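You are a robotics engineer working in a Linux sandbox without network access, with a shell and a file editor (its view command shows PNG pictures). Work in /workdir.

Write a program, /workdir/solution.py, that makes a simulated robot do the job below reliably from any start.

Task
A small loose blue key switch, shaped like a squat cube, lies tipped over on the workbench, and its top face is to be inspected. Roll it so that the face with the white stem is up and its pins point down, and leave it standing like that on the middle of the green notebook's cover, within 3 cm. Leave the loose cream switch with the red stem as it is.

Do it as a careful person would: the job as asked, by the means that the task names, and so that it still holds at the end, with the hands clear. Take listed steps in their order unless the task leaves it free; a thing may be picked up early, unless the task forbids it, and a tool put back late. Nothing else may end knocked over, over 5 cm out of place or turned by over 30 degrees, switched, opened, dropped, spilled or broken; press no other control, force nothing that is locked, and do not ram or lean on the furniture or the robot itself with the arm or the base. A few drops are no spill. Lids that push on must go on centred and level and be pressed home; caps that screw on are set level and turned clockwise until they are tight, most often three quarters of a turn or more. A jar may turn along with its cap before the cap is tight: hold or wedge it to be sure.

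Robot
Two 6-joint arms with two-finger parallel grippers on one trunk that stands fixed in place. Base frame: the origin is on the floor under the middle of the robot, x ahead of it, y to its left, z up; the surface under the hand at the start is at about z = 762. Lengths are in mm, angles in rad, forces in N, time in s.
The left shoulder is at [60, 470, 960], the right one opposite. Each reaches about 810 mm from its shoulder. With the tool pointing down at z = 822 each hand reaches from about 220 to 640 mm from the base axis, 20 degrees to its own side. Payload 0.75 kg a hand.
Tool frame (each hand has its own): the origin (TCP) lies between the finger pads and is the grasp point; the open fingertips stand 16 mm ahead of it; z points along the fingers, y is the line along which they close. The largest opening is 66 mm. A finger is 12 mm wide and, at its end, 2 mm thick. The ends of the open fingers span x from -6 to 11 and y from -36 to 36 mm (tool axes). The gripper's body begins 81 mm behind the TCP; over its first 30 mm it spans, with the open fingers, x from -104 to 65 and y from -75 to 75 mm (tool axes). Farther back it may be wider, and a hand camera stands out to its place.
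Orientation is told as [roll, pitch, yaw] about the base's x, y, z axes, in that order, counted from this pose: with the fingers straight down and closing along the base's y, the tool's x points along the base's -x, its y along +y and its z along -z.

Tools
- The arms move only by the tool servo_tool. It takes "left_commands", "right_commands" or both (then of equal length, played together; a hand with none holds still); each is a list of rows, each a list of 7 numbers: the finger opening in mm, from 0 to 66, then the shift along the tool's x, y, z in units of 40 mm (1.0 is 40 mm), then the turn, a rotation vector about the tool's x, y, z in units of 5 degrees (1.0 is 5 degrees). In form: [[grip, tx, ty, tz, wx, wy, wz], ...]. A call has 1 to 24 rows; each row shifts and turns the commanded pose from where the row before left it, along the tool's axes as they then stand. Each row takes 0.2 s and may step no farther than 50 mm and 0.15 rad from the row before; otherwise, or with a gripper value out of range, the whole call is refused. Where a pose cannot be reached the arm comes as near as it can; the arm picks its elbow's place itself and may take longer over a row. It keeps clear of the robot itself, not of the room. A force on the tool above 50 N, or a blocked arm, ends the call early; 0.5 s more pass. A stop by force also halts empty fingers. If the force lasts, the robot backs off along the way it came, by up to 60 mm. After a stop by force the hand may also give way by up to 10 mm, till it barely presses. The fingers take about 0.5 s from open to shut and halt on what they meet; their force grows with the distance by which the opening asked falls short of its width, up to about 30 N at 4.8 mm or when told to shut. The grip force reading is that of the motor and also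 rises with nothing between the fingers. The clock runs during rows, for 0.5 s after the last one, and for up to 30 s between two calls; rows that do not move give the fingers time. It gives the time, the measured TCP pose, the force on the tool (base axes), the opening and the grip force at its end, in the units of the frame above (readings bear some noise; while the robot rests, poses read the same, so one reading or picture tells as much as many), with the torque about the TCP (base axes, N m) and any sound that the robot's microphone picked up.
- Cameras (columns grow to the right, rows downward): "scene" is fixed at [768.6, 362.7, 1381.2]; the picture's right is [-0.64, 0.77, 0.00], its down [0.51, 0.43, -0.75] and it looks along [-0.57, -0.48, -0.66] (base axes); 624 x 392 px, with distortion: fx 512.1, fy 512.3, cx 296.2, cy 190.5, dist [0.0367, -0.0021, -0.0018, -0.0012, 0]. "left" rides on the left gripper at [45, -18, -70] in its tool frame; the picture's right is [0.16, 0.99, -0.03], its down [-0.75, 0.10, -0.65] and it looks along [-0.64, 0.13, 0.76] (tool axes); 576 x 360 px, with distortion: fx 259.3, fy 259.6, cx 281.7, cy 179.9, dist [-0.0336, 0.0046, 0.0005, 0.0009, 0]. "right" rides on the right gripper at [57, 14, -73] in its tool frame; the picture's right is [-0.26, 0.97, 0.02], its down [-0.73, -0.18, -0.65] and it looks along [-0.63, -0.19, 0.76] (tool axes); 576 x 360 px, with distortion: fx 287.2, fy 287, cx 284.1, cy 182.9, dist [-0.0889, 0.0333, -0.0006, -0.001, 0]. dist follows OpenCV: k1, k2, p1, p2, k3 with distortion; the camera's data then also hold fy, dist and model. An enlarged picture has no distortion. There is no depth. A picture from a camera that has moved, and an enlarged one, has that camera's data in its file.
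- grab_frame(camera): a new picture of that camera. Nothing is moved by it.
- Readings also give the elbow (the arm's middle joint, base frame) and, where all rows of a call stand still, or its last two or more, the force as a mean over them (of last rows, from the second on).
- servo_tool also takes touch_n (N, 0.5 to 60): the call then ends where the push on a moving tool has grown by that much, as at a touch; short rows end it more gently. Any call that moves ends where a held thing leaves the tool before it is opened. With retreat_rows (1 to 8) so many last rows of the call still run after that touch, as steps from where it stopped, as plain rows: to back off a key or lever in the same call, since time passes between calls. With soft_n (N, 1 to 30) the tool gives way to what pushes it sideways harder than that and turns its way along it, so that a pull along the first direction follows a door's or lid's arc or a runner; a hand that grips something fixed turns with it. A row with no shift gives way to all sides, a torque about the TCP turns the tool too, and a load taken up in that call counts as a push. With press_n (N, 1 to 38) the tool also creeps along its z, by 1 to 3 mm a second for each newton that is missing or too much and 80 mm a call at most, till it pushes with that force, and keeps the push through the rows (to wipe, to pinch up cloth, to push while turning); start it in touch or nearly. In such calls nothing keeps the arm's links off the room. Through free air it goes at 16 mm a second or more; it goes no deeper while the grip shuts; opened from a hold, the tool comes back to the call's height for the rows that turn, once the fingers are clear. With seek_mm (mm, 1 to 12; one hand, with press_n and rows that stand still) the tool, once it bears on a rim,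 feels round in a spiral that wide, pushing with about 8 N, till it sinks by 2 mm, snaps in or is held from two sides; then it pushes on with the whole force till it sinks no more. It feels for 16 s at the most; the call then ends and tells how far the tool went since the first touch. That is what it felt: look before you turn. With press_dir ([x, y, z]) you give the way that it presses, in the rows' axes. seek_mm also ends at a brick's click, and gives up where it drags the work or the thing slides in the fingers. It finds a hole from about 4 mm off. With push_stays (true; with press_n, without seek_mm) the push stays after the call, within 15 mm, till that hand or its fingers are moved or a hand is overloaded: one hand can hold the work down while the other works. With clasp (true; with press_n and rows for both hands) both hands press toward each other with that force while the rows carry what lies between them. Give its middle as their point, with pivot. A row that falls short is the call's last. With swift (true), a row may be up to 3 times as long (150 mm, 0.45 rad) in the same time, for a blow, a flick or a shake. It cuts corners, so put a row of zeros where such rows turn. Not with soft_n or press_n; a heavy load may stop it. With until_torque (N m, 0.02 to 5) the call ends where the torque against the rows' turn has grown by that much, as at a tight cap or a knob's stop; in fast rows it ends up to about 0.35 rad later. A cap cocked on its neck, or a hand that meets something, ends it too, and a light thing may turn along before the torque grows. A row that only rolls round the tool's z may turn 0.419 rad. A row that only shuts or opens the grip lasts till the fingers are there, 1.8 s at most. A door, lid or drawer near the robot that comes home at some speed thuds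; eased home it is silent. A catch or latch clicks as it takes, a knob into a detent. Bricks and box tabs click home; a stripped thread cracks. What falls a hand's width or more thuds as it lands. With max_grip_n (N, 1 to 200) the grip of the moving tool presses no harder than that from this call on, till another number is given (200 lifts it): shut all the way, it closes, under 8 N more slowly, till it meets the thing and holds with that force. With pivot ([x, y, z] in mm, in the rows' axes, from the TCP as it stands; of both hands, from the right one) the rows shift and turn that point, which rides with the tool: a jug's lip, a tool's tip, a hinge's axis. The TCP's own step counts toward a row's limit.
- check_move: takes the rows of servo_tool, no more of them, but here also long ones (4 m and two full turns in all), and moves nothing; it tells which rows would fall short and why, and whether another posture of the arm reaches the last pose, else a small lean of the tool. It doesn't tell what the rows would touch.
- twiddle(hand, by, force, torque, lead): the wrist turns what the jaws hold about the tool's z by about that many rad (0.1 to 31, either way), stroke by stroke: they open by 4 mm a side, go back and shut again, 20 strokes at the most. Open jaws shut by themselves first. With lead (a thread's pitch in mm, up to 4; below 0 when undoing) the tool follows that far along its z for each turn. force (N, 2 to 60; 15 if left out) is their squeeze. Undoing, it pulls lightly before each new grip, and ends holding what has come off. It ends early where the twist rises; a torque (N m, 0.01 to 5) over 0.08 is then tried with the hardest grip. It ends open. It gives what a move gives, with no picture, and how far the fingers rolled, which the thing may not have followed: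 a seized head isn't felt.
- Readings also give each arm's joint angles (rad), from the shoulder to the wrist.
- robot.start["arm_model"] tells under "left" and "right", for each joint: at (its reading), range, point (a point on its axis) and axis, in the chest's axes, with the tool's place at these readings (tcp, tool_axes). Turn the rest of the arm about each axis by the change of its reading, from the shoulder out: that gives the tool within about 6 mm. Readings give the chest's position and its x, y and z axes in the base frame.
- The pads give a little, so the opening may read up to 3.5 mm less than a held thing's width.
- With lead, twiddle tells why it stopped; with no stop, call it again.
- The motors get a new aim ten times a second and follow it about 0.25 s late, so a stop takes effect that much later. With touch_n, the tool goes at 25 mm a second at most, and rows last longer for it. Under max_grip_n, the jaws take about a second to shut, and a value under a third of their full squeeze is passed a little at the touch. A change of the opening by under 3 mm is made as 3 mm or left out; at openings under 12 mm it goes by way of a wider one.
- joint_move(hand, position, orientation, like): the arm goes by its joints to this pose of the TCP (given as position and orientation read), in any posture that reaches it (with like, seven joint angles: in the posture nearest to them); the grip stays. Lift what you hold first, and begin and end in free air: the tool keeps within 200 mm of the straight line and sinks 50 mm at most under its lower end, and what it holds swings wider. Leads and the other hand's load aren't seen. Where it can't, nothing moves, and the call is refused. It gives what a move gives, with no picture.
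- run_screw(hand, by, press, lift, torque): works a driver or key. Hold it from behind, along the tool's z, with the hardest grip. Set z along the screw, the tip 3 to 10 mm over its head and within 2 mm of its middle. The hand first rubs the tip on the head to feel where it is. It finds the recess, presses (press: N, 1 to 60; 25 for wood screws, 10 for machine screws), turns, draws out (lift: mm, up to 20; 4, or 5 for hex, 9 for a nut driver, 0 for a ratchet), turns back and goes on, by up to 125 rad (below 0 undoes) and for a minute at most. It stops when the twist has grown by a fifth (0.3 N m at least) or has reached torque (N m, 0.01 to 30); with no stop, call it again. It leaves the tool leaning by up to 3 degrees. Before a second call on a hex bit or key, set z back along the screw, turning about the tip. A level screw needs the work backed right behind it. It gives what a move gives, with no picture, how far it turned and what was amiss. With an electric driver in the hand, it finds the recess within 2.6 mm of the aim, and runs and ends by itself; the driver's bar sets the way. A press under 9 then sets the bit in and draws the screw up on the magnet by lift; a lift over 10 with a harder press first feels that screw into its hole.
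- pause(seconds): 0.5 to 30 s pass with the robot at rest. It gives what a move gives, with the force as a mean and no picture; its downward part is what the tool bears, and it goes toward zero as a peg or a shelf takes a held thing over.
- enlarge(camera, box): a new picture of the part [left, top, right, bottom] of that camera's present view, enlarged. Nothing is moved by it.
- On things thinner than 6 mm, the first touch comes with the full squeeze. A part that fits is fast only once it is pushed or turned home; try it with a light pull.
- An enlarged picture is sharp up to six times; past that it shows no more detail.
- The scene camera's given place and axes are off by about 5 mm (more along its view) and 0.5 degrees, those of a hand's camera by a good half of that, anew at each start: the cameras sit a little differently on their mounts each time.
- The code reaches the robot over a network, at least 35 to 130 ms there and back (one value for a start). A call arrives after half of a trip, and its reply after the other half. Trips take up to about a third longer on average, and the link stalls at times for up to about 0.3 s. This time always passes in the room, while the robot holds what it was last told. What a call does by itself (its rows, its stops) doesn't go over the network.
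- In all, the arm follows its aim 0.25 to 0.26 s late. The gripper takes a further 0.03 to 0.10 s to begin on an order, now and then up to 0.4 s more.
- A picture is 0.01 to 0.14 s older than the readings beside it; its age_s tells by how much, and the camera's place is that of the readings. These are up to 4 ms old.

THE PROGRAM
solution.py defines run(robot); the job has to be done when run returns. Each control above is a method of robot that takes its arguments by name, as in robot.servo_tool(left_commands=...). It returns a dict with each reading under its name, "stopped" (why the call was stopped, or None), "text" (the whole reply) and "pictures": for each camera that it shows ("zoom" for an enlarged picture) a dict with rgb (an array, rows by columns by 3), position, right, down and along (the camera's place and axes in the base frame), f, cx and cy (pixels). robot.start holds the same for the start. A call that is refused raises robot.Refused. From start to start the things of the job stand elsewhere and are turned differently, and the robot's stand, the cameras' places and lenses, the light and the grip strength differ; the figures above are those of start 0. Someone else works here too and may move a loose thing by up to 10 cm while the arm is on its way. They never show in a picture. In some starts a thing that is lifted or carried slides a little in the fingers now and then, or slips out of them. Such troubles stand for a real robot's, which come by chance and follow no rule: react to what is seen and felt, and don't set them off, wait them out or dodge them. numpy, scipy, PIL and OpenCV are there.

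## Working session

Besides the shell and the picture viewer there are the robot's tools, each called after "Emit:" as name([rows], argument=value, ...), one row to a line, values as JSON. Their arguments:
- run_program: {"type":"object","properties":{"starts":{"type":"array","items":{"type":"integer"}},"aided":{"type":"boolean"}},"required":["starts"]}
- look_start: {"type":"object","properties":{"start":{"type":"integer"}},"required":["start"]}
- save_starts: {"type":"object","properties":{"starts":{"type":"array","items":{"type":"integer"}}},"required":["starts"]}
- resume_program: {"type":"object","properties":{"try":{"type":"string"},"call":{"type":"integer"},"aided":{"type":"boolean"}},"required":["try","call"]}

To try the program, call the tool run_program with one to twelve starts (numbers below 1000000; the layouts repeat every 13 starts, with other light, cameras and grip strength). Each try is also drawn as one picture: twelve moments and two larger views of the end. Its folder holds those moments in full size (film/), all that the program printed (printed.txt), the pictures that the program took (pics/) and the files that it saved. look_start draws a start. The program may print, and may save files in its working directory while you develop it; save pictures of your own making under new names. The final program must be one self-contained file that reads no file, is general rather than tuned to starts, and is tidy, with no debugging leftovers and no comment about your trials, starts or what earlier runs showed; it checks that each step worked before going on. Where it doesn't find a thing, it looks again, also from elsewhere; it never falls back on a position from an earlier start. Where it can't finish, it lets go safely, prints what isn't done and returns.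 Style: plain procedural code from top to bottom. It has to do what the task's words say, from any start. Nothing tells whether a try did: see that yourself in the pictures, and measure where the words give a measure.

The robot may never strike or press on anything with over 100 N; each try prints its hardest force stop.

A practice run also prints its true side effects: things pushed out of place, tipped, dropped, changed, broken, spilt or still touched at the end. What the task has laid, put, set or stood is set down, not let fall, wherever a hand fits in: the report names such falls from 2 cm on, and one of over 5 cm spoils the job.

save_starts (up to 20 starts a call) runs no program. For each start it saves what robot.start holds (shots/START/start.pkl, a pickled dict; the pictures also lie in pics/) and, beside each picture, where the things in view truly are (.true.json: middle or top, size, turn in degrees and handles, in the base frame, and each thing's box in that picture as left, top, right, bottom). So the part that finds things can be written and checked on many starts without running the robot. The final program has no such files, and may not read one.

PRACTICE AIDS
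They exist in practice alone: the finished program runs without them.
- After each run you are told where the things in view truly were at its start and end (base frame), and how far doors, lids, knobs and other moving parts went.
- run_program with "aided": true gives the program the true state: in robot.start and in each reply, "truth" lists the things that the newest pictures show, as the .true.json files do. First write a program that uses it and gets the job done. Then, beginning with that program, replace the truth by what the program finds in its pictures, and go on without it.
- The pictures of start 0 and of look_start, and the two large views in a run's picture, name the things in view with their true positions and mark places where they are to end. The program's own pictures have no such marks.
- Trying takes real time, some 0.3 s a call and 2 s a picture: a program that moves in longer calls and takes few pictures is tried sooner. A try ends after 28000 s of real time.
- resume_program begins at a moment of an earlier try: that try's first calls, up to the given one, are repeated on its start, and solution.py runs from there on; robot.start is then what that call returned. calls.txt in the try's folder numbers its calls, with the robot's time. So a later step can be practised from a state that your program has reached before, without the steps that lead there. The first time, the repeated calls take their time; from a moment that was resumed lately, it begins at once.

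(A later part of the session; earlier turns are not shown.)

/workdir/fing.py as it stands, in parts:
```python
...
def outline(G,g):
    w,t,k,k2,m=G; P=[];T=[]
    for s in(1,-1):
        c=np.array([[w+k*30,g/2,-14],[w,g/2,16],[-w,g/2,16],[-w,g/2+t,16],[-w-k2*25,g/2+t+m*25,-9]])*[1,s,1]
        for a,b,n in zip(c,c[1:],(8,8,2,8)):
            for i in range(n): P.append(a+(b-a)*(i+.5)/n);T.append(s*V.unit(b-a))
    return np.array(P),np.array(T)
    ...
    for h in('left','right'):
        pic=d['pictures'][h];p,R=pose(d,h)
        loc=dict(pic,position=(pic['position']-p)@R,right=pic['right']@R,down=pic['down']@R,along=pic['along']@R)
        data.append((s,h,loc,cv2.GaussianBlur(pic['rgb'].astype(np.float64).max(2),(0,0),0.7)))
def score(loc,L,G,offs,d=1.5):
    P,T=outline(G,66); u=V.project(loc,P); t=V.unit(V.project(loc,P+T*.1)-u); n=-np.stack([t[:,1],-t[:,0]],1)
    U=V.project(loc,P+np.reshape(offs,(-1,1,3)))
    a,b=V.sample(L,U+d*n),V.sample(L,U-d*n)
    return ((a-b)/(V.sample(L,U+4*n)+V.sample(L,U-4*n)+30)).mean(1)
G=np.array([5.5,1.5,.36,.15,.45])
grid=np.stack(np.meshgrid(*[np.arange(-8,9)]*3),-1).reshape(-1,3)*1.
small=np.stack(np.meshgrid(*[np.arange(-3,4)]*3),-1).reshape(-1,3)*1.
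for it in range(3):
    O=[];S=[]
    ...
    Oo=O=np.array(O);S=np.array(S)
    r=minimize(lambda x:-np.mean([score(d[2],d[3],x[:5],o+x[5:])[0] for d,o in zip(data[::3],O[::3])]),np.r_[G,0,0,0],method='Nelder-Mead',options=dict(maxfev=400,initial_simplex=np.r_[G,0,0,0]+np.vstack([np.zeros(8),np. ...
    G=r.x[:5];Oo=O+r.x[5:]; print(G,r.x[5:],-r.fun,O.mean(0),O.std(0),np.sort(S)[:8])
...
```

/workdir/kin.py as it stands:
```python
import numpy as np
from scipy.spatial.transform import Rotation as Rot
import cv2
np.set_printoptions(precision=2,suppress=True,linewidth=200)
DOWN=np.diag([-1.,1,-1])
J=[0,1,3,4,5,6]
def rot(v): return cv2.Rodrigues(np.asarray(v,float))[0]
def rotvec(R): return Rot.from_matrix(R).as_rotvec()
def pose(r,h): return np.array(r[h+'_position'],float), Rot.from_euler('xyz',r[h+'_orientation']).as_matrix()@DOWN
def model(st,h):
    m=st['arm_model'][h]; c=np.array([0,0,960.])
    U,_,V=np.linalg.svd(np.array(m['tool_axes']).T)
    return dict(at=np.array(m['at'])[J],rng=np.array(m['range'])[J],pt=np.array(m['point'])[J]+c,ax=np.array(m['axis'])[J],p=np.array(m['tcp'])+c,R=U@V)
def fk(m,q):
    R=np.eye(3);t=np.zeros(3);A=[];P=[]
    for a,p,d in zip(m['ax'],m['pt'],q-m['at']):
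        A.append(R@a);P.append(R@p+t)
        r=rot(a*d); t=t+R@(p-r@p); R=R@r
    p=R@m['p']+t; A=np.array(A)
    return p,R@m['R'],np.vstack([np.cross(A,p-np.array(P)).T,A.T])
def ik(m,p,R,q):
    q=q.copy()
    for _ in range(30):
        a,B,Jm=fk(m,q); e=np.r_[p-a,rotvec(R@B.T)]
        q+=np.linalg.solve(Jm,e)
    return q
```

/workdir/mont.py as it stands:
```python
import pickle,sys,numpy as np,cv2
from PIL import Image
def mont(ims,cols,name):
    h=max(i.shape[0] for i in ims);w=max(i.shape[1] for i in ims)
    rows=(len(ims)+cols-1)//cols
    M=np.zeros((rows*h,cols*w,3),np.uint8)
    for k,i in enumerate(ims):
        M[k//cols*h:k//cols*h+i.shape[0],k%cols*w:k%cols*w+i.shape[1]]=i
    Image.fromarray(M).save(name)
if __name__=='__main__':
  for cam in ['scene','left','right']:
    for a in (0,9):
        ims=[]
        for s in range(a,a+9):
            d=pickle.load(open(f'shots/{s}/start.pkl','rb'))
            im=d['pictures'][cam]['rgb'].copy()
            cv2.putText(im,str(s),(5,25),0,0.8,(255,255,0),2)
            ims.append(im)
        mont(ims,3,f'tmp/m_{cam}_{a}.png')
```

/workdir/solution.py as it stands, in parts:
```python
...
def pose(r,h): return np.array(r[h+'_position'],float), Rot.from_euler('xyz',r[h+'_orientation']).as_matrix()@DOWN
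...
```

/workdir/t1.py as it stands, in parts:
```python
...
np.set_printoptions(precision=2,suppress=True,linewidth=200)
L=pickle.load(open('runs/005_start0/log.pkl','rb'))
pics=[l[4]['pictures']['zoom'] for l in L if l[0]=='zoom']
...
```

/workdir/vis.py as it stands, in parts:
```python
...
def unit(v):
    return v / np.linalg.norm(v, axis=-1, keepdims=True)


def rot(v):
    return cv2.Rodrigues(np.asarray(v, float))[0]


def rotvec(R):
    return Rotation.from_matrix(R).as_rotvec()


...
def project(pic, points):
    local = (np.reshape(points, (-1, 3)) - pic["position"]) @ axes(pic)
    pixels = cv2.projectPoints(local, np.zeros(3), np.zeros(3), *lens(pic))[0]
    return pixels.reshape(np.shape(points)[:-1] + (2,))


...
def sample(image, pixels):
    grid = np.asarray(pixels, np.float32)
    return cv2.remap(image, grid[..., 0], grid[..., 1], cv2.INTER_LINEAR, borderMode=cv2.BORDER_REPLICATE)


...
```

View /workdir/tmp/a.png

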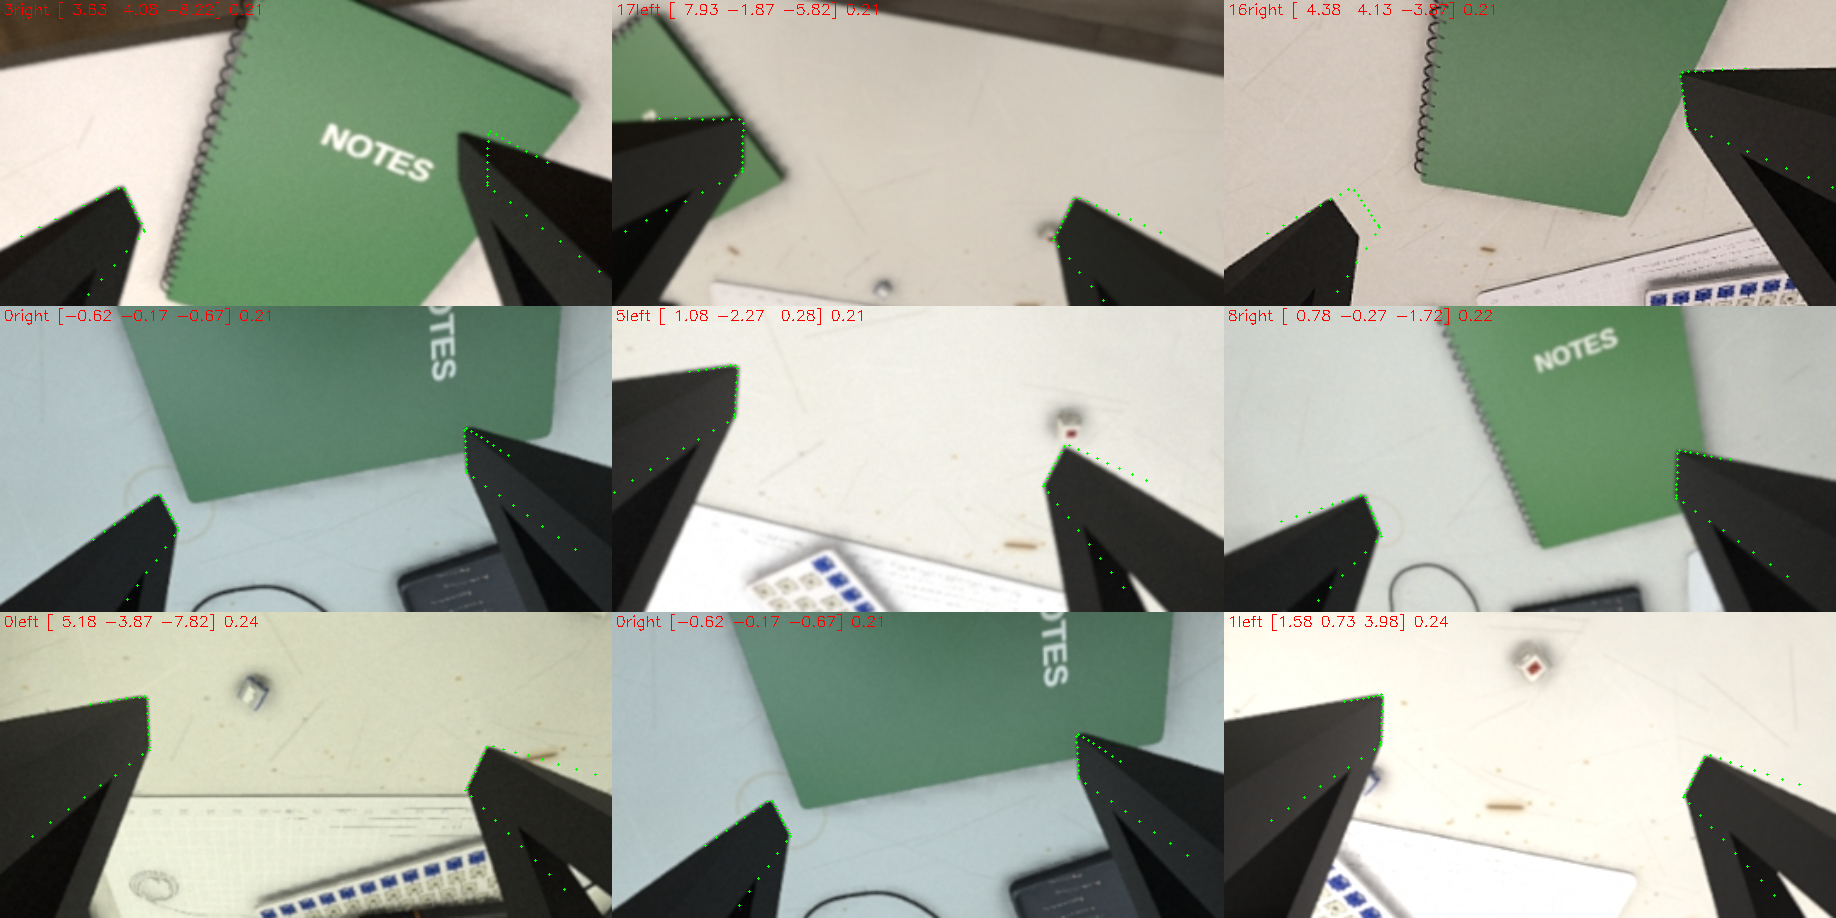

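```bash
cd /workdir; export OMP_NUM_THREADS=1; python3 - <<'E'
s=open('/workdir/fing.py').read()
s=s.replace("n=-np.stack([t[:,1],-t[:,0]],1)","n=np.stack([t[:,1],-t[:,0]],1)").replace("*[1,s,1]","*[-1,s,1]").replace("G=np.array([5.5,1.5,.36,.15,.45])","G=np.array([5.5,1.5,.3,.3,.5])").replace("[:20]:",":").replace("range(3):","range(4):").replace("data[::3],O[::3]","data[::1],O[::1]")
open('/workdir/fing.py','w').write(s)
E
time python3 fing.py
```

```text
[4.86 1.8  0.2  0.19 0.45] [ 0.66 -0.    0.27] 0.43721233637500684 [ 1.56 -0.28 -0.49] [2.75 2.01 3.12] [0.17 0.18 0.18 0.18 0.19 0.2  0.2  0.2 ]
[4.89 1.8  0.19 0.2  0.44] [-0.03 -0.01  0.02] 0.4573548053571592 [ 2.36 -0.16 -0.48] [2.73 1.94 3.08] [0.32 0.35 0.36 0.36 0.38 0.39 0.39 0.39]
[4.9  1.73 0.19 0.2  0.43] [ 0.01  0.   -0.01] 0.4584026917844549 [ 2.33 -0.15 -0.48] [2.74 1.94 3.1 ] [0.36 0.36 0.36 0.38 0.39 0.39 0.39 0.4 ]
[4.89 1.82 0.19 0.2  0.43] [-0.02 -0.    0.  ] 0.45867544261040394 [ 2.33 -0.15 -0.48] [2.73 1.95 3.11] [0.35 0.36 0.36 0.38 0.39 0.39 0.39 0.39]
[ 2.45 -0.75 -0.48] [ 2.21  0.45 -0.49] [ 9.38  4.86 10.04]
real	2m12.921s
user	2m6.409s
sys	0m6.943s
```

View /workdir/tmp/a.png

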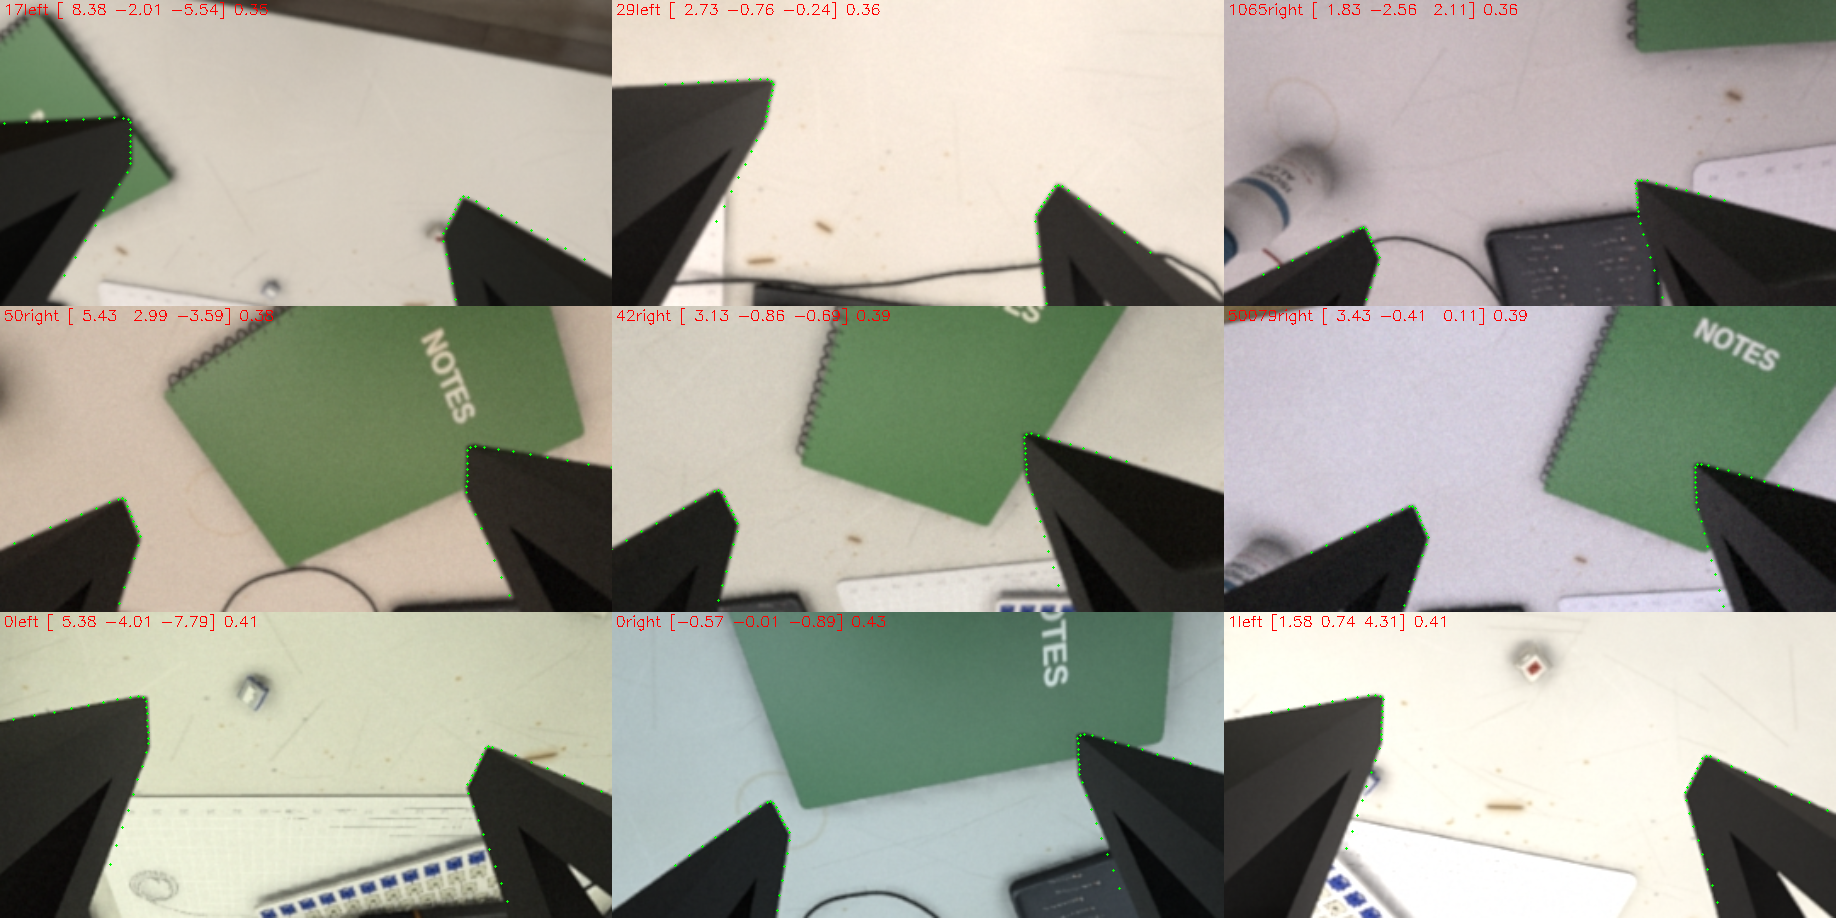

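```bash
cd /workdir; export OMP_NUM_THREADS=1; cat > arm.py <<'E'

JOINTS = [0, 1, 3, 4, 5, 6]
FINGERS_DOWN = np.diag([-1.0, 1.0, -1.0])


def new_arm(robot, name):
    model, chest = robot.start["arm_model"][name], np.array(robot.start["chest position"])
    arm = {"name": name, "grip": 66.0, "zero": np.array(model["at"])[JOINTS], "range": np.array(model["range"])[JOINTS],
           "points": np.array(model["point"])[JOINTS] + chest, "axes": unit(np.array(model["axis"])[JOINTS]),
           "lead": np.array([[-2, -25, -5, -2, -4, -4], [2, 0, 12, 2, 4, 4]]) / 1000}
    take_reading(arm, robot.start)
    arm["home"] = arm["aim"] = (arm["p"], arm["R"])
    arm["aim_q"] = arm["zero"].copy()
    return arm


def take_reading(arm, reply):
    name = arm["name"]
    arm["p"] = np.array(reply[name + "_position"], float)
    arm["R"] = Rotation.from_euler("xyz", reply[name + "_orientation"]).as_matrix() @ FINGERS_DOWN
    arm["q"] = np.array(reply[name + "_joint angles"])[JOINTS]
    arm["width"] = reply[name + "_grip_width"]


def forward(arm, q):
    """Tool position, tool axes, Jacobian and joint places at the joint angles q."""
    R, shift, places, spins = np.eye(3), np.zeros(3), [], []
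    for axis, point, turn in zip(arm["axes"], arm["points"], q - arm["zero"]):
        places.append(R @ point + shift)
        spins.append(R @ axis)
        R = R @ rot(axis * turn)
        shift = places[-1] - R @ point
    p = R @ arm["home"][0] + shift
    return p, R @ arm["home"][1], np.hstack([np.cross(spins, p - places), spins]).T, np.array(places)


def inverse(arm, p, R, q=None):
    """Joint angles for a tool pose, or None."""
    if q is None:
        way, was = p - arm["points"][1], arm["home"][0] - arm["points"][1]
        swing = np.arctan2(way[1], way[0]) - np.arctan2(was[1], was[0])
        spin = rotvec(R @ arm["home"][1].T)[2] - swing
        q = np.array([arm["zero"][0] + swing * arm["axes"][0, 2], 0.6, 1.4, 0, 1.1, arm["zero"][5] + spin * arm["axes"][5, 2]])
        q[5] = (q[5] + np.pi) % (2 * np.pi) - np.pi
    for _ in range(25):
        at, turned, jacobian, _ = forward(arm, q)
        error = np.append(p - at, rotvec(R @ turned.T))
        if np.linalg.norm(error * [1, 1, 1, 200, 200, 200]) < 0.02:
            return q
        step = np.linalg.lstsq(jacobian, error, rcond=None)[0]
        q = q + step * min(1, 0.4 / np.abs(step).max())
    return None


def send(robot, arm, poses, **options):
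    """Plays commanded tool poses, one a row."""
    for first in range(0, len(poses), 24):
        rows = []
        for p, R in poses[first:first + 24]:
            at, turned = arm["aim"]
            rows.append([float(v) for v in (arm["grip"], *((p - at) @ turned / 40), *(np.degrees(rotvec(turned.T @ R)) / 5))])
            arm["aim"] = (p, R)
        reply = robot.servo_tool(**{arm["name"] + "_commands": rows}, **options)
        take_reading(arm, reply)
    return reply


def step_to(robot, arm, p, R, pace=20, q=None):
    start_p, start_q = arm["p"], inverse(arm, arm["p"], arm["R"], arm["q"])
    q = inverse(arm, p, R, start_q) if q is None else q
    way = np.sign(q - start_q) * (np.abs(q - start_q) > 0.0012)
    old = arm["aim_q"] - start_q
    lead = np.where(way == 0, old, np.where(way > 0, arm["lead"][1], arm["lead"][0]))
    rows = int(max(np.linalg.norm(p - start_p) / pace, np.abs(q - start_q).max() / 0.09, np.linalg.norm(rotvec(R @ arm["R"].T)) / 0.09)) + 1
    poses, along = [], start_q
    for share in np.linspace(0, 1, rows + 1):
        blend = start_q + share * (q - start_q)
        along = inverse(arm, start_p + share * (p - start_p), forward(arm, blend)[1], blend)
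        poses.append(forward(arm, (blend if along is None else along) + lead)[:2])
    reply = send(robot, arm, poses + poses[-1:])
    arm["aim_q"] = q + lead
    now = inverse(arm, arm["p"], arm["R"], arm["q"])
    left = arm["aim_q"] - now
    LOG.append(dict(kind='step', arm=arm['name'], q0=start_q, q=q, aim=arm['aim_q'], now=now, p=p, at=arm['p'], way=way, F=reply[arm['name'] + '_wrist_force'], text=reply['text'], t=reply['t']))
    for side, moved in enumerate((way < 0, way > 0)):
        arm["lead"][side, moved] = left[moved]
    return reply
E
cat > exp.py <<'E'

import pickle
np.set_printoptions(precision=1,suppress=True,linewidth=200)
LOG=[]
def run(robot):
    rng=np.random.default_rng(0)
    try:
        for name,s in(('left',1),('right',-1)):
            arm=new_arm(robot,name)
            for base,pitch in(((300,380*s,880),-10),((400,200*s,880),12),((450,60*s,880),-12)):
                R=rot([0,np.radians(pitch),0])@FINGERS_DOWN; base=np.array(base,float)
                out=[]
                for d in [(0,0,0),(0,0,0),(0,0,-25),(3,-2,-35),(2,0,-40),(2,0,-42),(2,0,-44),(2,0,-46),(2,0,-42),(2,0,-42),(2,0,0),(2,0,0),(-30,0,0),(0,30,0),(0,0,0),(3,0,-10),(0,0,-15),(-3,2,-17),(-3,2,-17)]:
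                    step_to(robot,arm,base+d,R); out.append(arm['p']-base-d)
                print(name,base,' '.join(str(o) for o in out).replace(' ',',').replace(',,',','),arm['lead']*1000)
            step_to(robot,arm,np.array([320,450*s,960.]),FINGERS_DOWN)
    finally:
        pickle.dump(LOG,open('log.pkl','wb'))
E
cat vis.py arm.py exp.py > solution.py
python3 - <<'E'
import re
src=open('fing.py').read(); exec(src[:src.index('data=[]')]); exec(src[src.index('def score'):src.index('G=np.array')])
G=np.array([4.9,1.8,.19,.2,.43])
small=np.stack(np.meshgrid(*[np.arange(-3,4)]*3),-1).reshape(-1,3)*1.
for l in pickle.load(open('runs/005_start0/log.pkl','rb')):
    if l[0]=='go': p,R=pose(l[-1],'left'); g=l[-1]['left_grip_width']
    if l[0]=='grab' and g>10:
        pic=l[3]['pictures']['left'];loc=dict(pic,position=(pic['position']-p)@R,right=pic['right']@R,down=pic['down']@R,along=pic['along']@R)
        L=cv2.GaussianBlur(pic['rgb'].astype(np.float64).max(2),(0,0),0.7);o=np.array([5.4,-4,-7.8])
        for st in(1,.4,.15,.15):
            P,T=outline(G,g); u=V.project(loc,P); t=V.unit(V.project(loc,P+T*.1)-u); n=np.stack([t[:,1],-t[:,0]],1)
            U=V.project(loc,P+np.reshape(o+small*st,(-1,1,3)))
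            sc=((V.sample(L,U+n)-V.sample(L,U-n))/(V.sample(L,U+4*n)+V.sample(L,U-4*n)+30)).mean(1); o=o+small[sc.argmax()]*st
        print(g,o,loc['position'],sc.max())
E
```

```text
66.0 [ 5.55 -4.   -7.95] [ 44.31 -18.65 -70.59] 0.27621350552856216
66.0 [ 5.8  -4.15 -8.05] [ 44.58 -18.72 -70.74] 0.27349230376168404
66.0 [ 5.55 -3.75 -7.85] [ 44.34 -18.25 -70.41] 0.2517850794941303
66.0 [ 5.55 -4.   -7.95] [ 44.39 -18.7  -70.46] 0.2425264304056039
66.0 [ 5.65 -3.85 -7.85] [ 44.33 -18.39 -70.39] 0.2506119575575834
66.0 [ 5.4  -4.   -8.05] [ 44.28 -18.43 -70.7 ] 0.2807005784367952
66.0 [ 5.55 -4.15 -7.7 ] [ 44.45 -18.65 -70.38] 0.252398676275962
66.0 [ 5.55 -4.15 -7.85] [ 44.46 -18.75 -70.48] 0.2709985153939653
66.0 [ 5.55 -4.25 -7.6 ] [ 44.29 -18.78 -70.25] 0.2887567759822272
66.0 [ 5.65 -4.25 -7.9 ] [ 44.26 -18.83 -70.44] 0.275229728792409
40.0 [ 5.55 -4.15 -7.7 ] [ 44.26 -18.69 -70.48] 0.2987752154740745
25.0 [ 5.65 -4.   -8.15] [ 44.19 -18.57 -70.48] 0.2832150026874385
15.0 [ 5.7  -4.15 -8.15] [ 44.26 -18.69 -70.48] 0.2769138346113016
```

Emit:
run_program(starts=[0,1,3], aided=true)

```text
start 0: the program ran to its end; ended at 175 s after 116 calls; force stops 0; side effects: none; picture: runs/006_start0/film.png
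truly, at the start (base frame, mm): spare low key switch middle [437.0, 180.0, 767.0], turned -24.0 degrees; notebook middle [399.0, -94.0, 768.0], turned -7.0 degrees; key stem middle [436.0, 178.0, 773.0], slid to -0.0 (shut 0.0, open 3.0); key stem middle [366.0, 364.0, 778.0], slid to -0.0 (shut 0.0, open 4.0); spare key switch middle [366.0, 364.0, 769.0], turned -96.0 degrees; row wire middle [520.0, 305.0, 765.0], turned -86.0 degrees; row wire middle [529.0, 309.0, 765.0], turned -86.0 degrees; row wire middle [537.0, 329.0, 765.0], turned -86.0 degrees; black test lead middle [621.0, -212.0, 769.0]; row wire middle [545.0, 341.0, 765.0], turned -86.0 degrees; row four number seven low key switch middle [587.0, 302.0, 777.0], turned 116.0 degrees; row four number six low key switch middle [595.0, 285.0, 777.0], turned 116.0 degrees; row four number eight low key switch middle [579.0, 318.0, 777.0], turned 116.0 degrees; row four number five low key switch middle [603.0, 269.0, 777.0], turned 116.0 degrees; row four number nine low key switch middle [571.0, 334.0, 777.0], turned 116.0 degrees; row four number four low key switch middle [611.0, 252.0, 777.0], turned 116.0 degrees
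truly, at the end (base frame, mm): spare low key switch middle [437.0, 180.0, 767.0], turned -24.0 degrees; notebook middle [399.0, -94.0, 768.0], turned -7.0 degrees; alcohol bottle cap middle [479.0, -492.0, 880.0], turned 26.0 degrees; key stem middle [366.0, 364.0, 778.0], slid to -0.0 (shut 0.0, open 4.0); spare key switch middle [366.0, 364.0, 769.0], turned -96.0 degrees; alcohol bottle middle [479.0, -492.0, 823.0], turned 26.0 degrees; row four number eleven low key switch middle [554.0, 367.0, 777.0], turned 116.0 degrees; row wire middle [520.0, 305.0, 765.0], turned -86.0 degrees; row wire middle [537.0, 329.0, 765.0], turned -86.0 degrees; row wire middle [545.0, 341.0, 765.0], turned -86.0 degrees; row wire middle [529.0, 309.0, 765.0], turned -86.0 degrees; row four number ten low key switch middle [563.0, 351.0, 777.0], turned 116.0 degrees; row three number ten key switch middle [571.0, 375.0, 776.0], turned 116.0 degrees; row two number eleven key switch middle [581.0, 396.0, 776.0], turned 116.0 degrees; row three number nine key switch middle [579.0, 359.0, 776.0], turned 116.0 degrees; row four number nine low key switch middle [571.0, 334.0, 777.0], turned 116.0 degrees
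truly, parts that move: key stem slides from 0 (shut) to 3 (open) mm: -0 at the start, -0 to -0 on the way, -0 at the end; key stem slides from 0 (shut) to 4 (open) mm: -0 at the start, -0 to -0 on the way, -0 at the end
left [300. 380. 880.] [-0.6,-1.5,1.8],[0.,0.3,1.7],[-0.8,-1.,,2.6],[-0.3,0.3,-1.1],[-1.3,1.,-1.4],[,0.9,0.6,-1.4],[-0.3,1.1,-0.4],[,0.7,-0.4,0.4],[,0.7,-1.6,0.1],[-1.6,-1.1,0.3],[-2.3,1.7,-0.8],[0.1,0.2,1.3],[-1.1,3.8,-1.6],[,3.6,-1.8,1.,],[-0.6,-0.8,-0.6],[,1.4,-1.8,1.7],[-0.5,-0.4,0.1],[-0.7,-1.2,-1.3],[-1.2,1.1,-0.3] [[ -1.6 -10.5  -9.2  -4.9   8.5  13.7]
 [ -1.4  12.2   3.8  -5.2   7.   -2.2]]
left [400. 200. 880.] [2.6,3.,0.4],[-2.1,-0.5,0.9],[,2.4,-1.9,0.,],[-0.3,0.2,-0.4],[-1.3,0.2,0.1],[,3.6,-1.6,2.2],[-0.4,0.5,-1.2],[-0.7,1.5,-0.7],[,0.2,0.9,-2.1],[,1.,,0.3,-2.5],[-1.3,0.6,-3.3],[,0.2,-0.5,-0.1],[-1.8,-0.9,3.1],[-2.9,2.6,-1.9],[-0.4,-0.7,-0.3],[-1.6,-1.3,1.,],[,1.,-0.8,-0.5],[-1.,,1.4,-3.,],[,0.,,0.1,-1.5] [[ -4.7 -28.6  -1.9  -3.4   5.7  -2.5]
 [ -1.6   6.5   3.3   1.6  -1.7   0.7]]
left [450.  60. 880.] [,1.1,4.1,-0.1],[,1.3,-0.8,0.4],[,0.4,-2.,,3.8],[,0.3,1.9,-4.8],[,2.6,-1.3,-0.6],[-1.8,-0.4,-0.9],[0.8,1.6,1.4],[1.7,0.4,0.3],[-1.,,1.6,-2.8],[-0.7,-1.,,2.9],[-0.1,-2.6,1.,],[,0.6,-0.3,2.6],[-1.7,1.1,1.,],[-1.6,0.,-1.2],[-2.7,0.6,-1.1],[,0.1,-1.,-0.6],[,3.1,-2.4,0.3],[1.,0.5,1.1],[-0.3,0.8,0.9] [[ -3.4 -36.8   9.7  -0.3   0.5  -1.2]
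 [  5.8   3.1  10.6   7.8  -9.9   5.8]]
right [ 300. -380.  880.] [-0.4,1.9,3.1],[,0.3,-0.7,3.5],[-2.7,-1.5,0.1],[-3.2,-2.,-2.5],[,0.7,-0.7,-1.2],[1.2,1.2,0.8],[1.9,2.1,0.5],[0.,3.,0.2],[,0.6,0.4,-1.5],[-0.5,-0.2,1.9],[,2.3,-2.1,0.1],[-1.,-2.1,-1.,],[,0.2,-1.1,0.3],[,0.1,-0.9,2.2],[,2.5,-2.9,0.9],[-2.4,-0.3,-0.6],[-0.2,1.5,-1.2],[,2.7,-0.6,0.4],[,1.4,-0.3,0.5] [[ 10.2  -9.7  -9.6 -12.    5.9  24.3]
 [ 10.2  21.3   6.5 -18.4  10.   19.6]]
right [ 400. -200.  880.] [-0.5,-2.6,-2.,],[-1.9,1.7,0.,],[-1.2,2.6,-2.6],[-1.3,1.6,1.,],[-1.4,1.1,-0.4],[-0.3,-1.,-0.9],[0.6,0.1,0.6],[0.1,0.1,0.4],[-1.4,0.,-3.6],[-0.1,-1.,-2.5],[-0.5,-1.7,0.4],[,1.9,-0.4,0.8],[,0.9,-0.8,0.1],[-0.6,-0.5,0.6],[,1.4,-0.3,-3.2],[-1.,-1.9,-4.1],[-0.9,1.6,4.1],[1.5,0.3,4.3],[,0.7,-0.4,0.5] [[ -3.  -21.9  -8.1  -8.5  -4.9   4.5]
 [  7.2  13.7   9.9  -2.1   4.2   5.2]]
right [450. -60. 880.] [-0.1,-0.1,-0.3],[,0.2,0.2,-0.2],[-1.,-0.3,-0.6],[,0.8,-0.5,-0.4],[-3.4,0.3,-4.,],[,0.,-1.3,-0.8],[1.9,0.7,1.3],[,0.3,0.6,-0.9],[-0.5,-1.7,-5.6],[,0.,-1.,-0.7],[-0.1,-2.4,1.8],[0.7,1.1,2.3],[-2.2,-2.,-2.,],[3.,3.8,3.6],[,0.,-1.4,-1.8],[-0.8,-2.1,2.9],[1.5,0.5,1.9],[2.2,2.2,1.,],[-2.6,-2.4,-5.4] [[ -0.5 -29.6  -0.5   0.5 -13.8  -5.1]
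 [  4.6   5.7   6.9  -0.8   4.    8. ]]

start 1: the program ran to its end; ended at 165 s after 116 calls; force stops 0; side effects: none; picture: runs/006_start1/film.png
truly, at the start (base frame, mm): spare low key switch middle [515.0, 79.0, 758.0], turned -30.0 degrees; notebook middle [364.0, -121.0, 759.0], turned 17.0 degrees; key stem middle [424.0, 164.0, 769.0], slid to -0.0 (shut 0.0, open 4.0); spare key switch middle [424.0, 164.0, 760.0], turned -38.0 degrees; key stem middle [513.0, 76.0, 764.0], slid to -0.0 (shut 0.0, open 3.0); row four number one low key switch middle [554.0, 30.0, 768.0], turned 39.0 degrees; row wire middle [572.0, 85.0, 756.0], turned -94.0 degrees; row four number two low key switch middle [568.0, 42.0, 768.0], turned 39.0 degrees; row wire middle [582.0, 105.0, 756.0], turned -94.0 degrees; row four number three low key switch middle [582.0, 53.0, 768.0], turned 39.0 degrees; row wire middle [592.0, 115.0, 756.0], turned -94.0 degrees; row three number one key switch middle [572.0, 22.0, 767.0], turned 39.0 degrees; row four number four low key switch middle [596.0, 65.0, 768.0], turned 39.0 degrees; row three number two key switch middle [594.0, 39.0, 767.0], turned 39.0 degrees; row four number five low key switch middle [610.0, 76.0, 768.0], turned 39.0 degrees; row two number one key switch middle [580.0, 4.0, 767.0], turned 39.0 degrees
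truly, at the end (base frame, mm): spare low key switch middle [515.0, 79.0, 758.0], turned -30.0 degrees; notebook middle [385.0, -174.0, 759.0], turned 17.0 degrees; alcohol bottle cap middle [460.0, -483.0, 871.0], turned -103.0 degrees; alcohol bottle middle [460.0, -483.0, 814.0], turned -103.0 degrees; black test lead middle [610.0, -444.0, 760.0]; key stem middle [424.0, 164.0, 769.0], slid to -0.0 (shut 0.0, open 4.0); spare key switch middle [424.0, 164.0, 760.0], turned -38.0 degrees; red test lead middle [605.0, -550.0, 760.0]; diode tray middle [614.0, -279.0, 760.0], turned -94.0 degrees; test lead plug middle [698.0, -495.0, 794.0], turned -94.0 degrees; soldering iron cord middle [680.0, 531.0, 758.0]; test lead plug middle [696.0, -525.0, 794.0], turned -94.0 degrees; iron stand middle [707.0, 412.0, 781.0], turned -94.0 degrees
truly, parts that move: key stem slides from 0 (shut) to 4 (open) mm: -0 at the start, -0 to -0 on the way, -0 at the end; key stem slides from 0 (shut) to 3 (open) mm: -0 at the start, -0 to -0 on the way, -0 at the end
left [300. 380. 880.] [-0.7,-2.1,3.1],[1.6,0.4,3.2],[-0.4,0.1,0.7],[-1.,-0.9,-0.8],[-1.4,-0.7,-0.3],[-1.1,0.3,-0.9],[0.,0.6,0.,],[0.4,0.7,0.6],[-0.5,-1.7,-0.5],[0.2,1.,1.2],[,0.1,0.1,-0.5],[0.7,0.8,1.2],[,2.,,0.7,-0.3],[-2.5,0.,-1.7],[-0.3,-2.6,0.1],[0.,0.8,0.3],[,0.6,-0.4,0.1],[-0.5,-1.1,-0.1],[-1.2,0.4,-0.1] [[ -3.9 -10.3 -12.6 -12.6   3.9   6.3]
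 [ -1.2  18.    3.3 -10.2   8.9   4. ]]
left [400. 200. 880.] [,0.8,4.6,-1.8],[,0.2,0.,-0.1],[-1.4,1.2,-0.3],[1.7,0.,0.6],[,0.9,-1.4,-0.2],[-0.3,0.,-1.,],[,0.4,-0.7,0.3],[1.,1.6,0.1],[-2.,,1.7,-2.7],[-0.7,-0.3,-1.5],[,0.6,-0.4,-2.1],[,2.3,-0.6,3.4],[0.7,0.2,0.3],[-1.6,0.8,-4.,],[-0.1,0.2,-0.4],[-2.,,1.,-0.8],[,0.7,-1.3,-0.1],[-0.1,-0.8,0.2],[0.5,0.1,0.2] [[ -2.2 -27.4  -5.6  -6.2  -3.5  -5.5]
 [  1.2   9.7  10.   -1.9   0.1  -0.2]]
left [450.  60. 880.] [1.4,0.4,0.,],[,0.4,0.8,-1.3],[,1.3,-1.,,3.9],[,0.3,-1.2,0.1],[-0.7,-0.6,-2.1],[-0.6,2.2,-3.3],[,1.1,1.,-0.8],[,0.7,-0.6,1.2],[-2.2,1.8,-2.8],[-1.9,0.8,-2.3],[-0.8,2.,-1.5],[-1.,-0.4,1.,],[,1.3,-1.5,1.1],[-0.4,-0.9,0.1],[,1.,-1.5,3.1],[,0.1,1.9,-3.8],[-0.2,0.6,0.7],[-0.2,-0.5,0.1],[-0.7,-0.1,0.2] [[ -3.9 -34.6  -7.2   0.8  -4.5  -3.8]
 [  3.1   8.1   9.5   1.9   4.3   2.8]]
right [ 300. -380.  880.] [-2.1,1.7,2.,],[,0.8,-1.6,2.9],[,0.5,-1.6,0.4],[,0.2,0.1,-0.2],[-1.8,3.7,-1.,],[-1.3,2.1,0.,],[,0.1,-0.8,0.2],[0.7,0.3,0.1],[1.6,1.5,1.,],[-1.,-0.9,-1.3],[-0.6,-1.1,-0.8],[,0.8,-0.1,1.1],[,1.3,-0.9,-0.2],[-3.1,-0.4,1.6],[0.8,0.4,0.6],[,0.8,0.2,-0.5],[,0.3,-0.7,-0.5],[-0.8,-0.2,0.1],[0.2,0.7,0.3] [[ -1.2  -4.   -6.2 -18.8  -1.9  10.6]
 [  5.3  13.3   3.  -11.    0.8  18.3]]
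right [ 400. -200.  880.] [,0.4,-0.7,-1.,],[,0.3,-0.4,0.5],[,0.9,-0.8,1.1],[-0.4,0.9,-0.8],[,1.7,-2.7,0.8],[,0.1,0.3,-1.2],[-0.8,0.6,-0.9],[-0.9,0.5,0.8],[,0.7,0.5,-2.,],[-0.8,-0.8,-3.2],[-1.3,-1.6,-3.8],[0.7,0.2,0.5],[1.3,0.9,1.5],[0.1,0.4,0.7],[0.3,0.6,0.8],[1.,0.8,0.7],[-0.5,-0.2,-1.9],[-0.7,0.4,-1.5],[,0.,-0.4,-1.4] [[ -0.8 -30.2  -3.3  -5.4  -9.3  -1.5]
 [  3.6  12.3  10.9  -2.7   6.2   3.9]]
right [450. -60. 880.] [,2.1,1.5,-1.1],[-0.1,0.5,-2.1],[-0.1,0.,,1.8],[,0.,-0.3,-0.3],[-2.7,-2.5,-4.,],[-0.7,-0.7,-2.1],[-1.2,0.,,0.2],[,0.5,-0.4,0.1],[-0.2,-0.7,-0.6],[0.9,2.3,3.3],[-1.3,1.4,0.1],[-1.2,1.2,0.2],[0.7,0.3,1.5],[-0.1,-1.9,-3.9],[-1.3,-0.4,-0.6],[-0.6,0.2,-3.7],[,0.4,-0.3,-0.6],[0.5,0.,1.1],[,0.3,0.4,-0.3] [[ -2.6 -35.1 -14.3  -3.5  -9.3   3.6]
 [  2.7   2.5  12.5   0.1   9.5   4.7]]

start 3: the program ran to its end; ended at 163 s after 116 calls; force stops 0; side effects: none; picture: runs/006_start3/film.png
truly, at the start (base frame, mm): spare low key switch middle [384.0, 213.0, 757.0], turned -32.0 degrees; notebook middle [396.0, -26.0, 759.0], turned 62.0 degrees; key stem middle [383.0, 210.0, 763.0], slid to -0.0 (shut 0.0, open 3.0); key stem middle [421.0, 185.0, 768.0], slid to -0.0 (shut 0.0, open 4.0); spare key switch middle [421.0, 185.0, 760.0], turned -97.0 degrees; row four number twelve low key switch middle [639.0, 207.0, 768.0], turned 83.0 degrees; row four number eleven low key switch middle [637.0, 189.0, 768.0], turned 83.0 degrees; row four number ten low key switch middle [635.0, 171.0, 768.0], turned 83.0 degrees; row three number eleven key switch middle [657.0, 205.0, 766.0], turned 83.0 degrees; row four number nine low key switch middle [633.0, 153.0, 768.0], turned 83.0 degrees; row three number ten key switch middle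 [655.0, 187.0, 766.0], turned 83.0 degrees; row three number nine key switch middle [653.0, 169.0, 766.0], turned 83.0 degrees; row four number eight low key switch middle [631.0, 135.0, 768.0], turned 83.0 degrees; row four number one low key switch middle [616.0, 7.0, 768.0], turned 83.0 degrees; row two number eleven key switch middle [675.0, 199.0, 766.0], turned 83.0 degrees; row three number eight key switch middle [651.0, 151.0, 766.0], turned 83.0 degrees
truly, at the end (base frame, mm): spare low key switch middle [384.0, 213.0, 757.0], turned -32.0 degrees; notebook middle [396.0, -26.0, 759.0], turned 62.0 degrees; alcohol bottle cap middle [512.0, -433.0, 871.0], turned -125.0 degrees; alcohol bottle middle [512.0, -433.0, 814.0], turned -125.0 degrees; key stem middle [383.0, 210.0, 763.0], slid to -0.0 (shut 0.0, open 3.0); key stem middle [421.0, 185.0, 768.0], slid to -0.0 (shut 0.0, open 4.0); spare key switch middle [421.0, 185.0, 760.0], turned -97.0 degrees; black test lead middle [661.0, -392.0, 760.0]; red test lead middle [669.0, -550.0, 760.0]; soldering iron cord middle [671.0, 563.0, 758.0]; iron stand middle [697.0, 444.0, 779.0], turned -88.0 degrees; row four number twelve low key switch middle [639.0, 207.0, 768.0], turned 83.0 degrees
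truly, parts that move: key stem slides from 0 (shut) to 3 (open) mm: -0 at the start, -0 to -0 on the way, -0 at the end; key stem slides from 0 (shut) to 4 (open) mm: -0 at the start, -0 to -0 on the way, -0 at the end
left [300. 380. 880.] [-0.5,-0.1,2.5],[1.1,0.7,2.6],[-1.3,1.,,0.1],[-0.5,0.4,-1.2],[-1.1,0.7,-0.2],[-0.8,0.8,-0.9],[0.5,0.,0.6],[-0.9,0.2,-0.7],[,1.5,-0.4,0.9],[-0.5,0.,-0.1],[-0.8,0.5,-0.2],[,0.5,-0.4,0.4],[,2.9,-1.1,3.1],[-0.5,0.7,-0.8],[,2.6,-1.2,-0.5],[-2.2,0.2,0.1],[-0.5,-1.2,-0.3],[-0.4,-0.8,-1.7],[1.2,0.6,1.9] [[ -0.1 -11.3  -4.5  -4.1  -0.5  -6.6]
 [  1.   11.1   8.9   3.4  -0.6  -2.7]]
left [400. 200. 880.] [-0.2,1.3,-3.9],[-0.2,-1.5,1.4],[-0.2,1.2,0.2],[,1.3,-0.5,0.5],[,0.,-0.4,0.1],[,0.,-0.1,0.6],[-0.4,0.,,0.1],[-0.5,0.6,-1.,],[-2.2,1.5,-4.2],[,0.3,0.3,-1.6],[-0.1,0.5,-1.9],[0.6,0.2,0.,],[0.,0.9,1.3],[-0.8,-0.6,-0.4],[,0.3,-0.4,-0.7],[-0.4,0.2,0.1],[,0.2,-0.3,1.,],[,0.5,-0.7,-0.7],[0.,0.7,0.,] [[ -4.  -25.2  -6.1   1.9  -9.1  -5.8]
 [  1.2   6.1   8.5   7.6   1.4   1.9]]
left [450.  60. 880.] [,1.5,-0.4,-2.3],[-1.9,0.6,-5.8],[,1.4,-0.9,4.9],[,1.5,0.8,-0.6],[-0.2,2.,-4.5],[0.7,0.8,0.7],[-1.5,0.3,-0.2],[,0.4,1.3,-1.,],[,0.7,1.,-1.5],[-0.3,-0.5,-0.5],[-0.2,-0.7,-0.3],[-0.6,-1.2,2.5],[,1.,-0.4,2.9],[0.5,0.6,0.1],[-2.6,-0.6,-0.5],[-1.7,0.,,0.2],[,2.8,-2.6,-0.3],[-0.3,0.6,0.3],[-0.5,0.8,-0.6] [[ -3.6 -35.2  -7.2   7.3  -5.2  -8.3]
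 [  0.8   4.    7.6  10.4   5.4  -5.5]]
right [ 300. -380.  880.] [-0.8,1.5,4.,],[,0.6,-0.3,1.9],[-3.4,-0.4,-1.5],[-0.8,1.4,-0.4],[-0.1,1.,,0.9],[-0.7,0.9,-0.4],[0.,0.,0.3],[,1.,-0.9,-0.6],[-0.5,-1.2,-0.7],[-1.9,2.9,-0.1],[-0.9,-2.1,-1.,],[,1.6,-1.4,1.5],[,0.,-0.2,0.1],[-1.,-0.8,-2.2],[-1.7,-0.8,-0.1],[-1.,,1.,,0.7],[,0.7,1.1,-0.4],[-0.2,-0.4,-0.9],[-0.4,-0.3,-1.2] [[ -0.   -8.9 -17.6 -24.    7.4  15.5]
 [  5.7  11.    3.6 -23.    7.7  20.6]]
right [ 400. -200.  880.] [,2.4,-1.1,0.5],[-1.3,-0.2,-0.2],[-1.2,-0.8,2.,],[-2.,,1.2,-1.4],[,1.6,-1.1,0.1],[,0.8,0.7,-0.3],[-1.8,-0.9,0.6],[1.7,1.6,0.9],[,2.,-1.6,-3.4],[-1.8,-1.1,-4.2],[-0.7,-1.7,0.,],[0.3,0.1,0.6],[,0.,,0.,-0.3],[0.8,1.,1.2],[0.9,0.1,0.2],[-1.8,0.,-0.2],[-1.7,-1.7,-1.7],[-1.4,-0.8,-1.8],[-0.9,-0.4,-1.4] [[ -2.2 -30.2  -4.9 -12.4  -7.4   4.4]
 [  5.3  14.5   1.5  -9.2   0.   14.6]]
right [450. -60. 880.] [,0.3,0.2,-2.3],[1.,1.4,1.9],[0.2,2.7,2.2],[-0.7,-0.2,0.5],[-1.2,1.9,-1.1],[,0.4,0.1,-1.2],[-1.9,-0.4,-1.6],[-0.3,-0.6,-0.1],[-0.9,-1.9,-3.1],[1.5,0.8,1.1],[-0.5,-2.1,-0.9],[-1.1,-0.5,-0.1],[,3.1,-0.5,1.,],[,1.7,-1.5,0.,],[-2.6,0.6,-1.,],[,0.,-0.4,-0.1],[-3.,,0.3,-1.8],[,0.1,0.1,-0.1],[0.4,0.7,0.6] [[ -1.8 -31.8 -12.1  -5.1   1.3   1.9]
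 [ -0.2   9.5   4.1  -9.6   1.5  -0.5]]
```

```bash
cd /workdir; export OMP_NUM_THREADS=1; cat vis.py arm.py > lib.py; cat > an1.py <<'E'
import pickle,numpy as np,lib as V,types,cv2
from scipy.optimize import least_squares
np.set_printoptions(precision=1,suppress=True,linewidth=200)
rows=[]
for s in(0,1,3):
    st=pickle.load(open(f'shots/{s}/start.pkl','rb')); L=pickle.load(open(f'runs/006_start{s}/log.pkl','rb'))
    for h in('left','right'):
        arm=V.new_arm(types.SimpleNamespace(start=st),h); LL=[l for l in L if l['arm']==h]
        p0,R0=arm['home']; F=[V.forward(arm,l['aim']) for l in LL]
        way=np.array([l['way'] for l in LL]); lead0=np.array([l['aim']-l['now'] for l in LL]); dq=np.array([l['now']-l['q0'] for l in LL])
        def leads(x):
            return lead0+np.array([np.linalg.solve(f[2],np.r_[x[:3]+np.cross(x[3:],f[0]-p0),x[3:]]) for f in F])
        reach=np.array([np.linalg.norm((f[3][4]-f[3][1])[:2]) for f in F])
        ok=(way*dq>0.0025)
        def res(x):
            b=np.tile(x[6:12],(len(way),1)); b[:,1]+=x[12]*(reach-450)/100
            return (leads(x[:6]*[1,1,1,.001,.001,.001])*1000-way*b)[ok]
        r=least_squares(res,np.zeros(13)); print(s,h,r.x,'-start ori',-np.array(st[h+'_orientation'])*1000,np.std(r.fun),'dq',np.linalg.solve(V.forward(arm,arm['zero'])[2],r.x[:6]*[1,1,1,.001,.001,.001])*1000)
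        ld=leads(r.x[:6]*[1,1,1,.001,.001,.001])
        for i in range(len(LL)): rows.append((ld[i]*1000,dq[i]*1000,reach[i],(LL[i]['q']-LL[i]['q0'])*1000))
im=np.full((800,1500,3),255,np.uint8)
for j in range(6):
    ox,oy=250+500*(j%3),200+400*(j//3)
    for v in range(-30,31,10): cv2.line(im,(ox-240,oy-v*6),(ox+240,oy-v*6),(200,200,200) if v else(0,0,0))
    cv2.line(im,(ox,oy-190),(ox,oy+190),(0,0,0))
    for ld,dq,re,_ in rows:
        cv2.circle(im,(int(ox+45*np.arcsinh(dq[j]/4)),int(oy-6*ld[j])),2,(255,0,0) if re<350 else (0,160,0) if re<520 else (0,0,255),-1)
cv2.imwrite('tmp/a.png',im)
E
python3 an1.py
```

```text
0 left [ 1.1 -0.9 -0.7 -3.4  3.8  1.4  2.1 17.   6.8  0.2  3.2  1.7  1.7] -start ori [-11.  -9.   2.] 6.3392761330888625 dq [-2.6  5.6 -5.6  5.1  0.6 -2.4]
0 right [ 0.2  0.3  1.   6.4  3.2 -0.   2.8 15.4  6.3  1.   2.5  1.5  0.8] -start ori [ 14. -10.  -2.] 6.011001919918866 dq [-2.6 -0.9 -1.9  6.8  0.4 -3.6]
1 left [-0.  -0.7 -0.2 -5.3  4.8  0.8  2.4 21.   7.2  2.3  4.4  1.6  1.8] -start ori [-11. -10.  -0.] 5.8602801078846385 dq [-2.   1.6 -1.8  7.2 -0.1 -2.6]
1 right [ 0.7  0.   0.4  5.   6.   0.6  2.9 17.6  5.7  3.1  4.8  3.   2.5] -start ori [10. -5. -0.] 5.715627698420565 dq [-4.9  1.6 -3.8  7.8  2.  -5.4]
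3 left [ 0.7  0.1 -1.3  2.7  2.3 -0.3  1.9 16.7  7.6  2.5  4.1  2.9  1.6] -start ori [ -7. -12.   2.] 5.80826019315121 dq [-0.3  5.1 -2.1 -1.5  0.2 -0.2]
3 right [-0.6  1.2  2.9 11.8  8.7 -1.1  1.9 15.4  7.2  2.4  3.2  2.8  1.5] -start ori [16. -7. -2.] 5.876076231022738 dq [-3.  -4.5 -2.3 13.4  0.3 -4.9]
```

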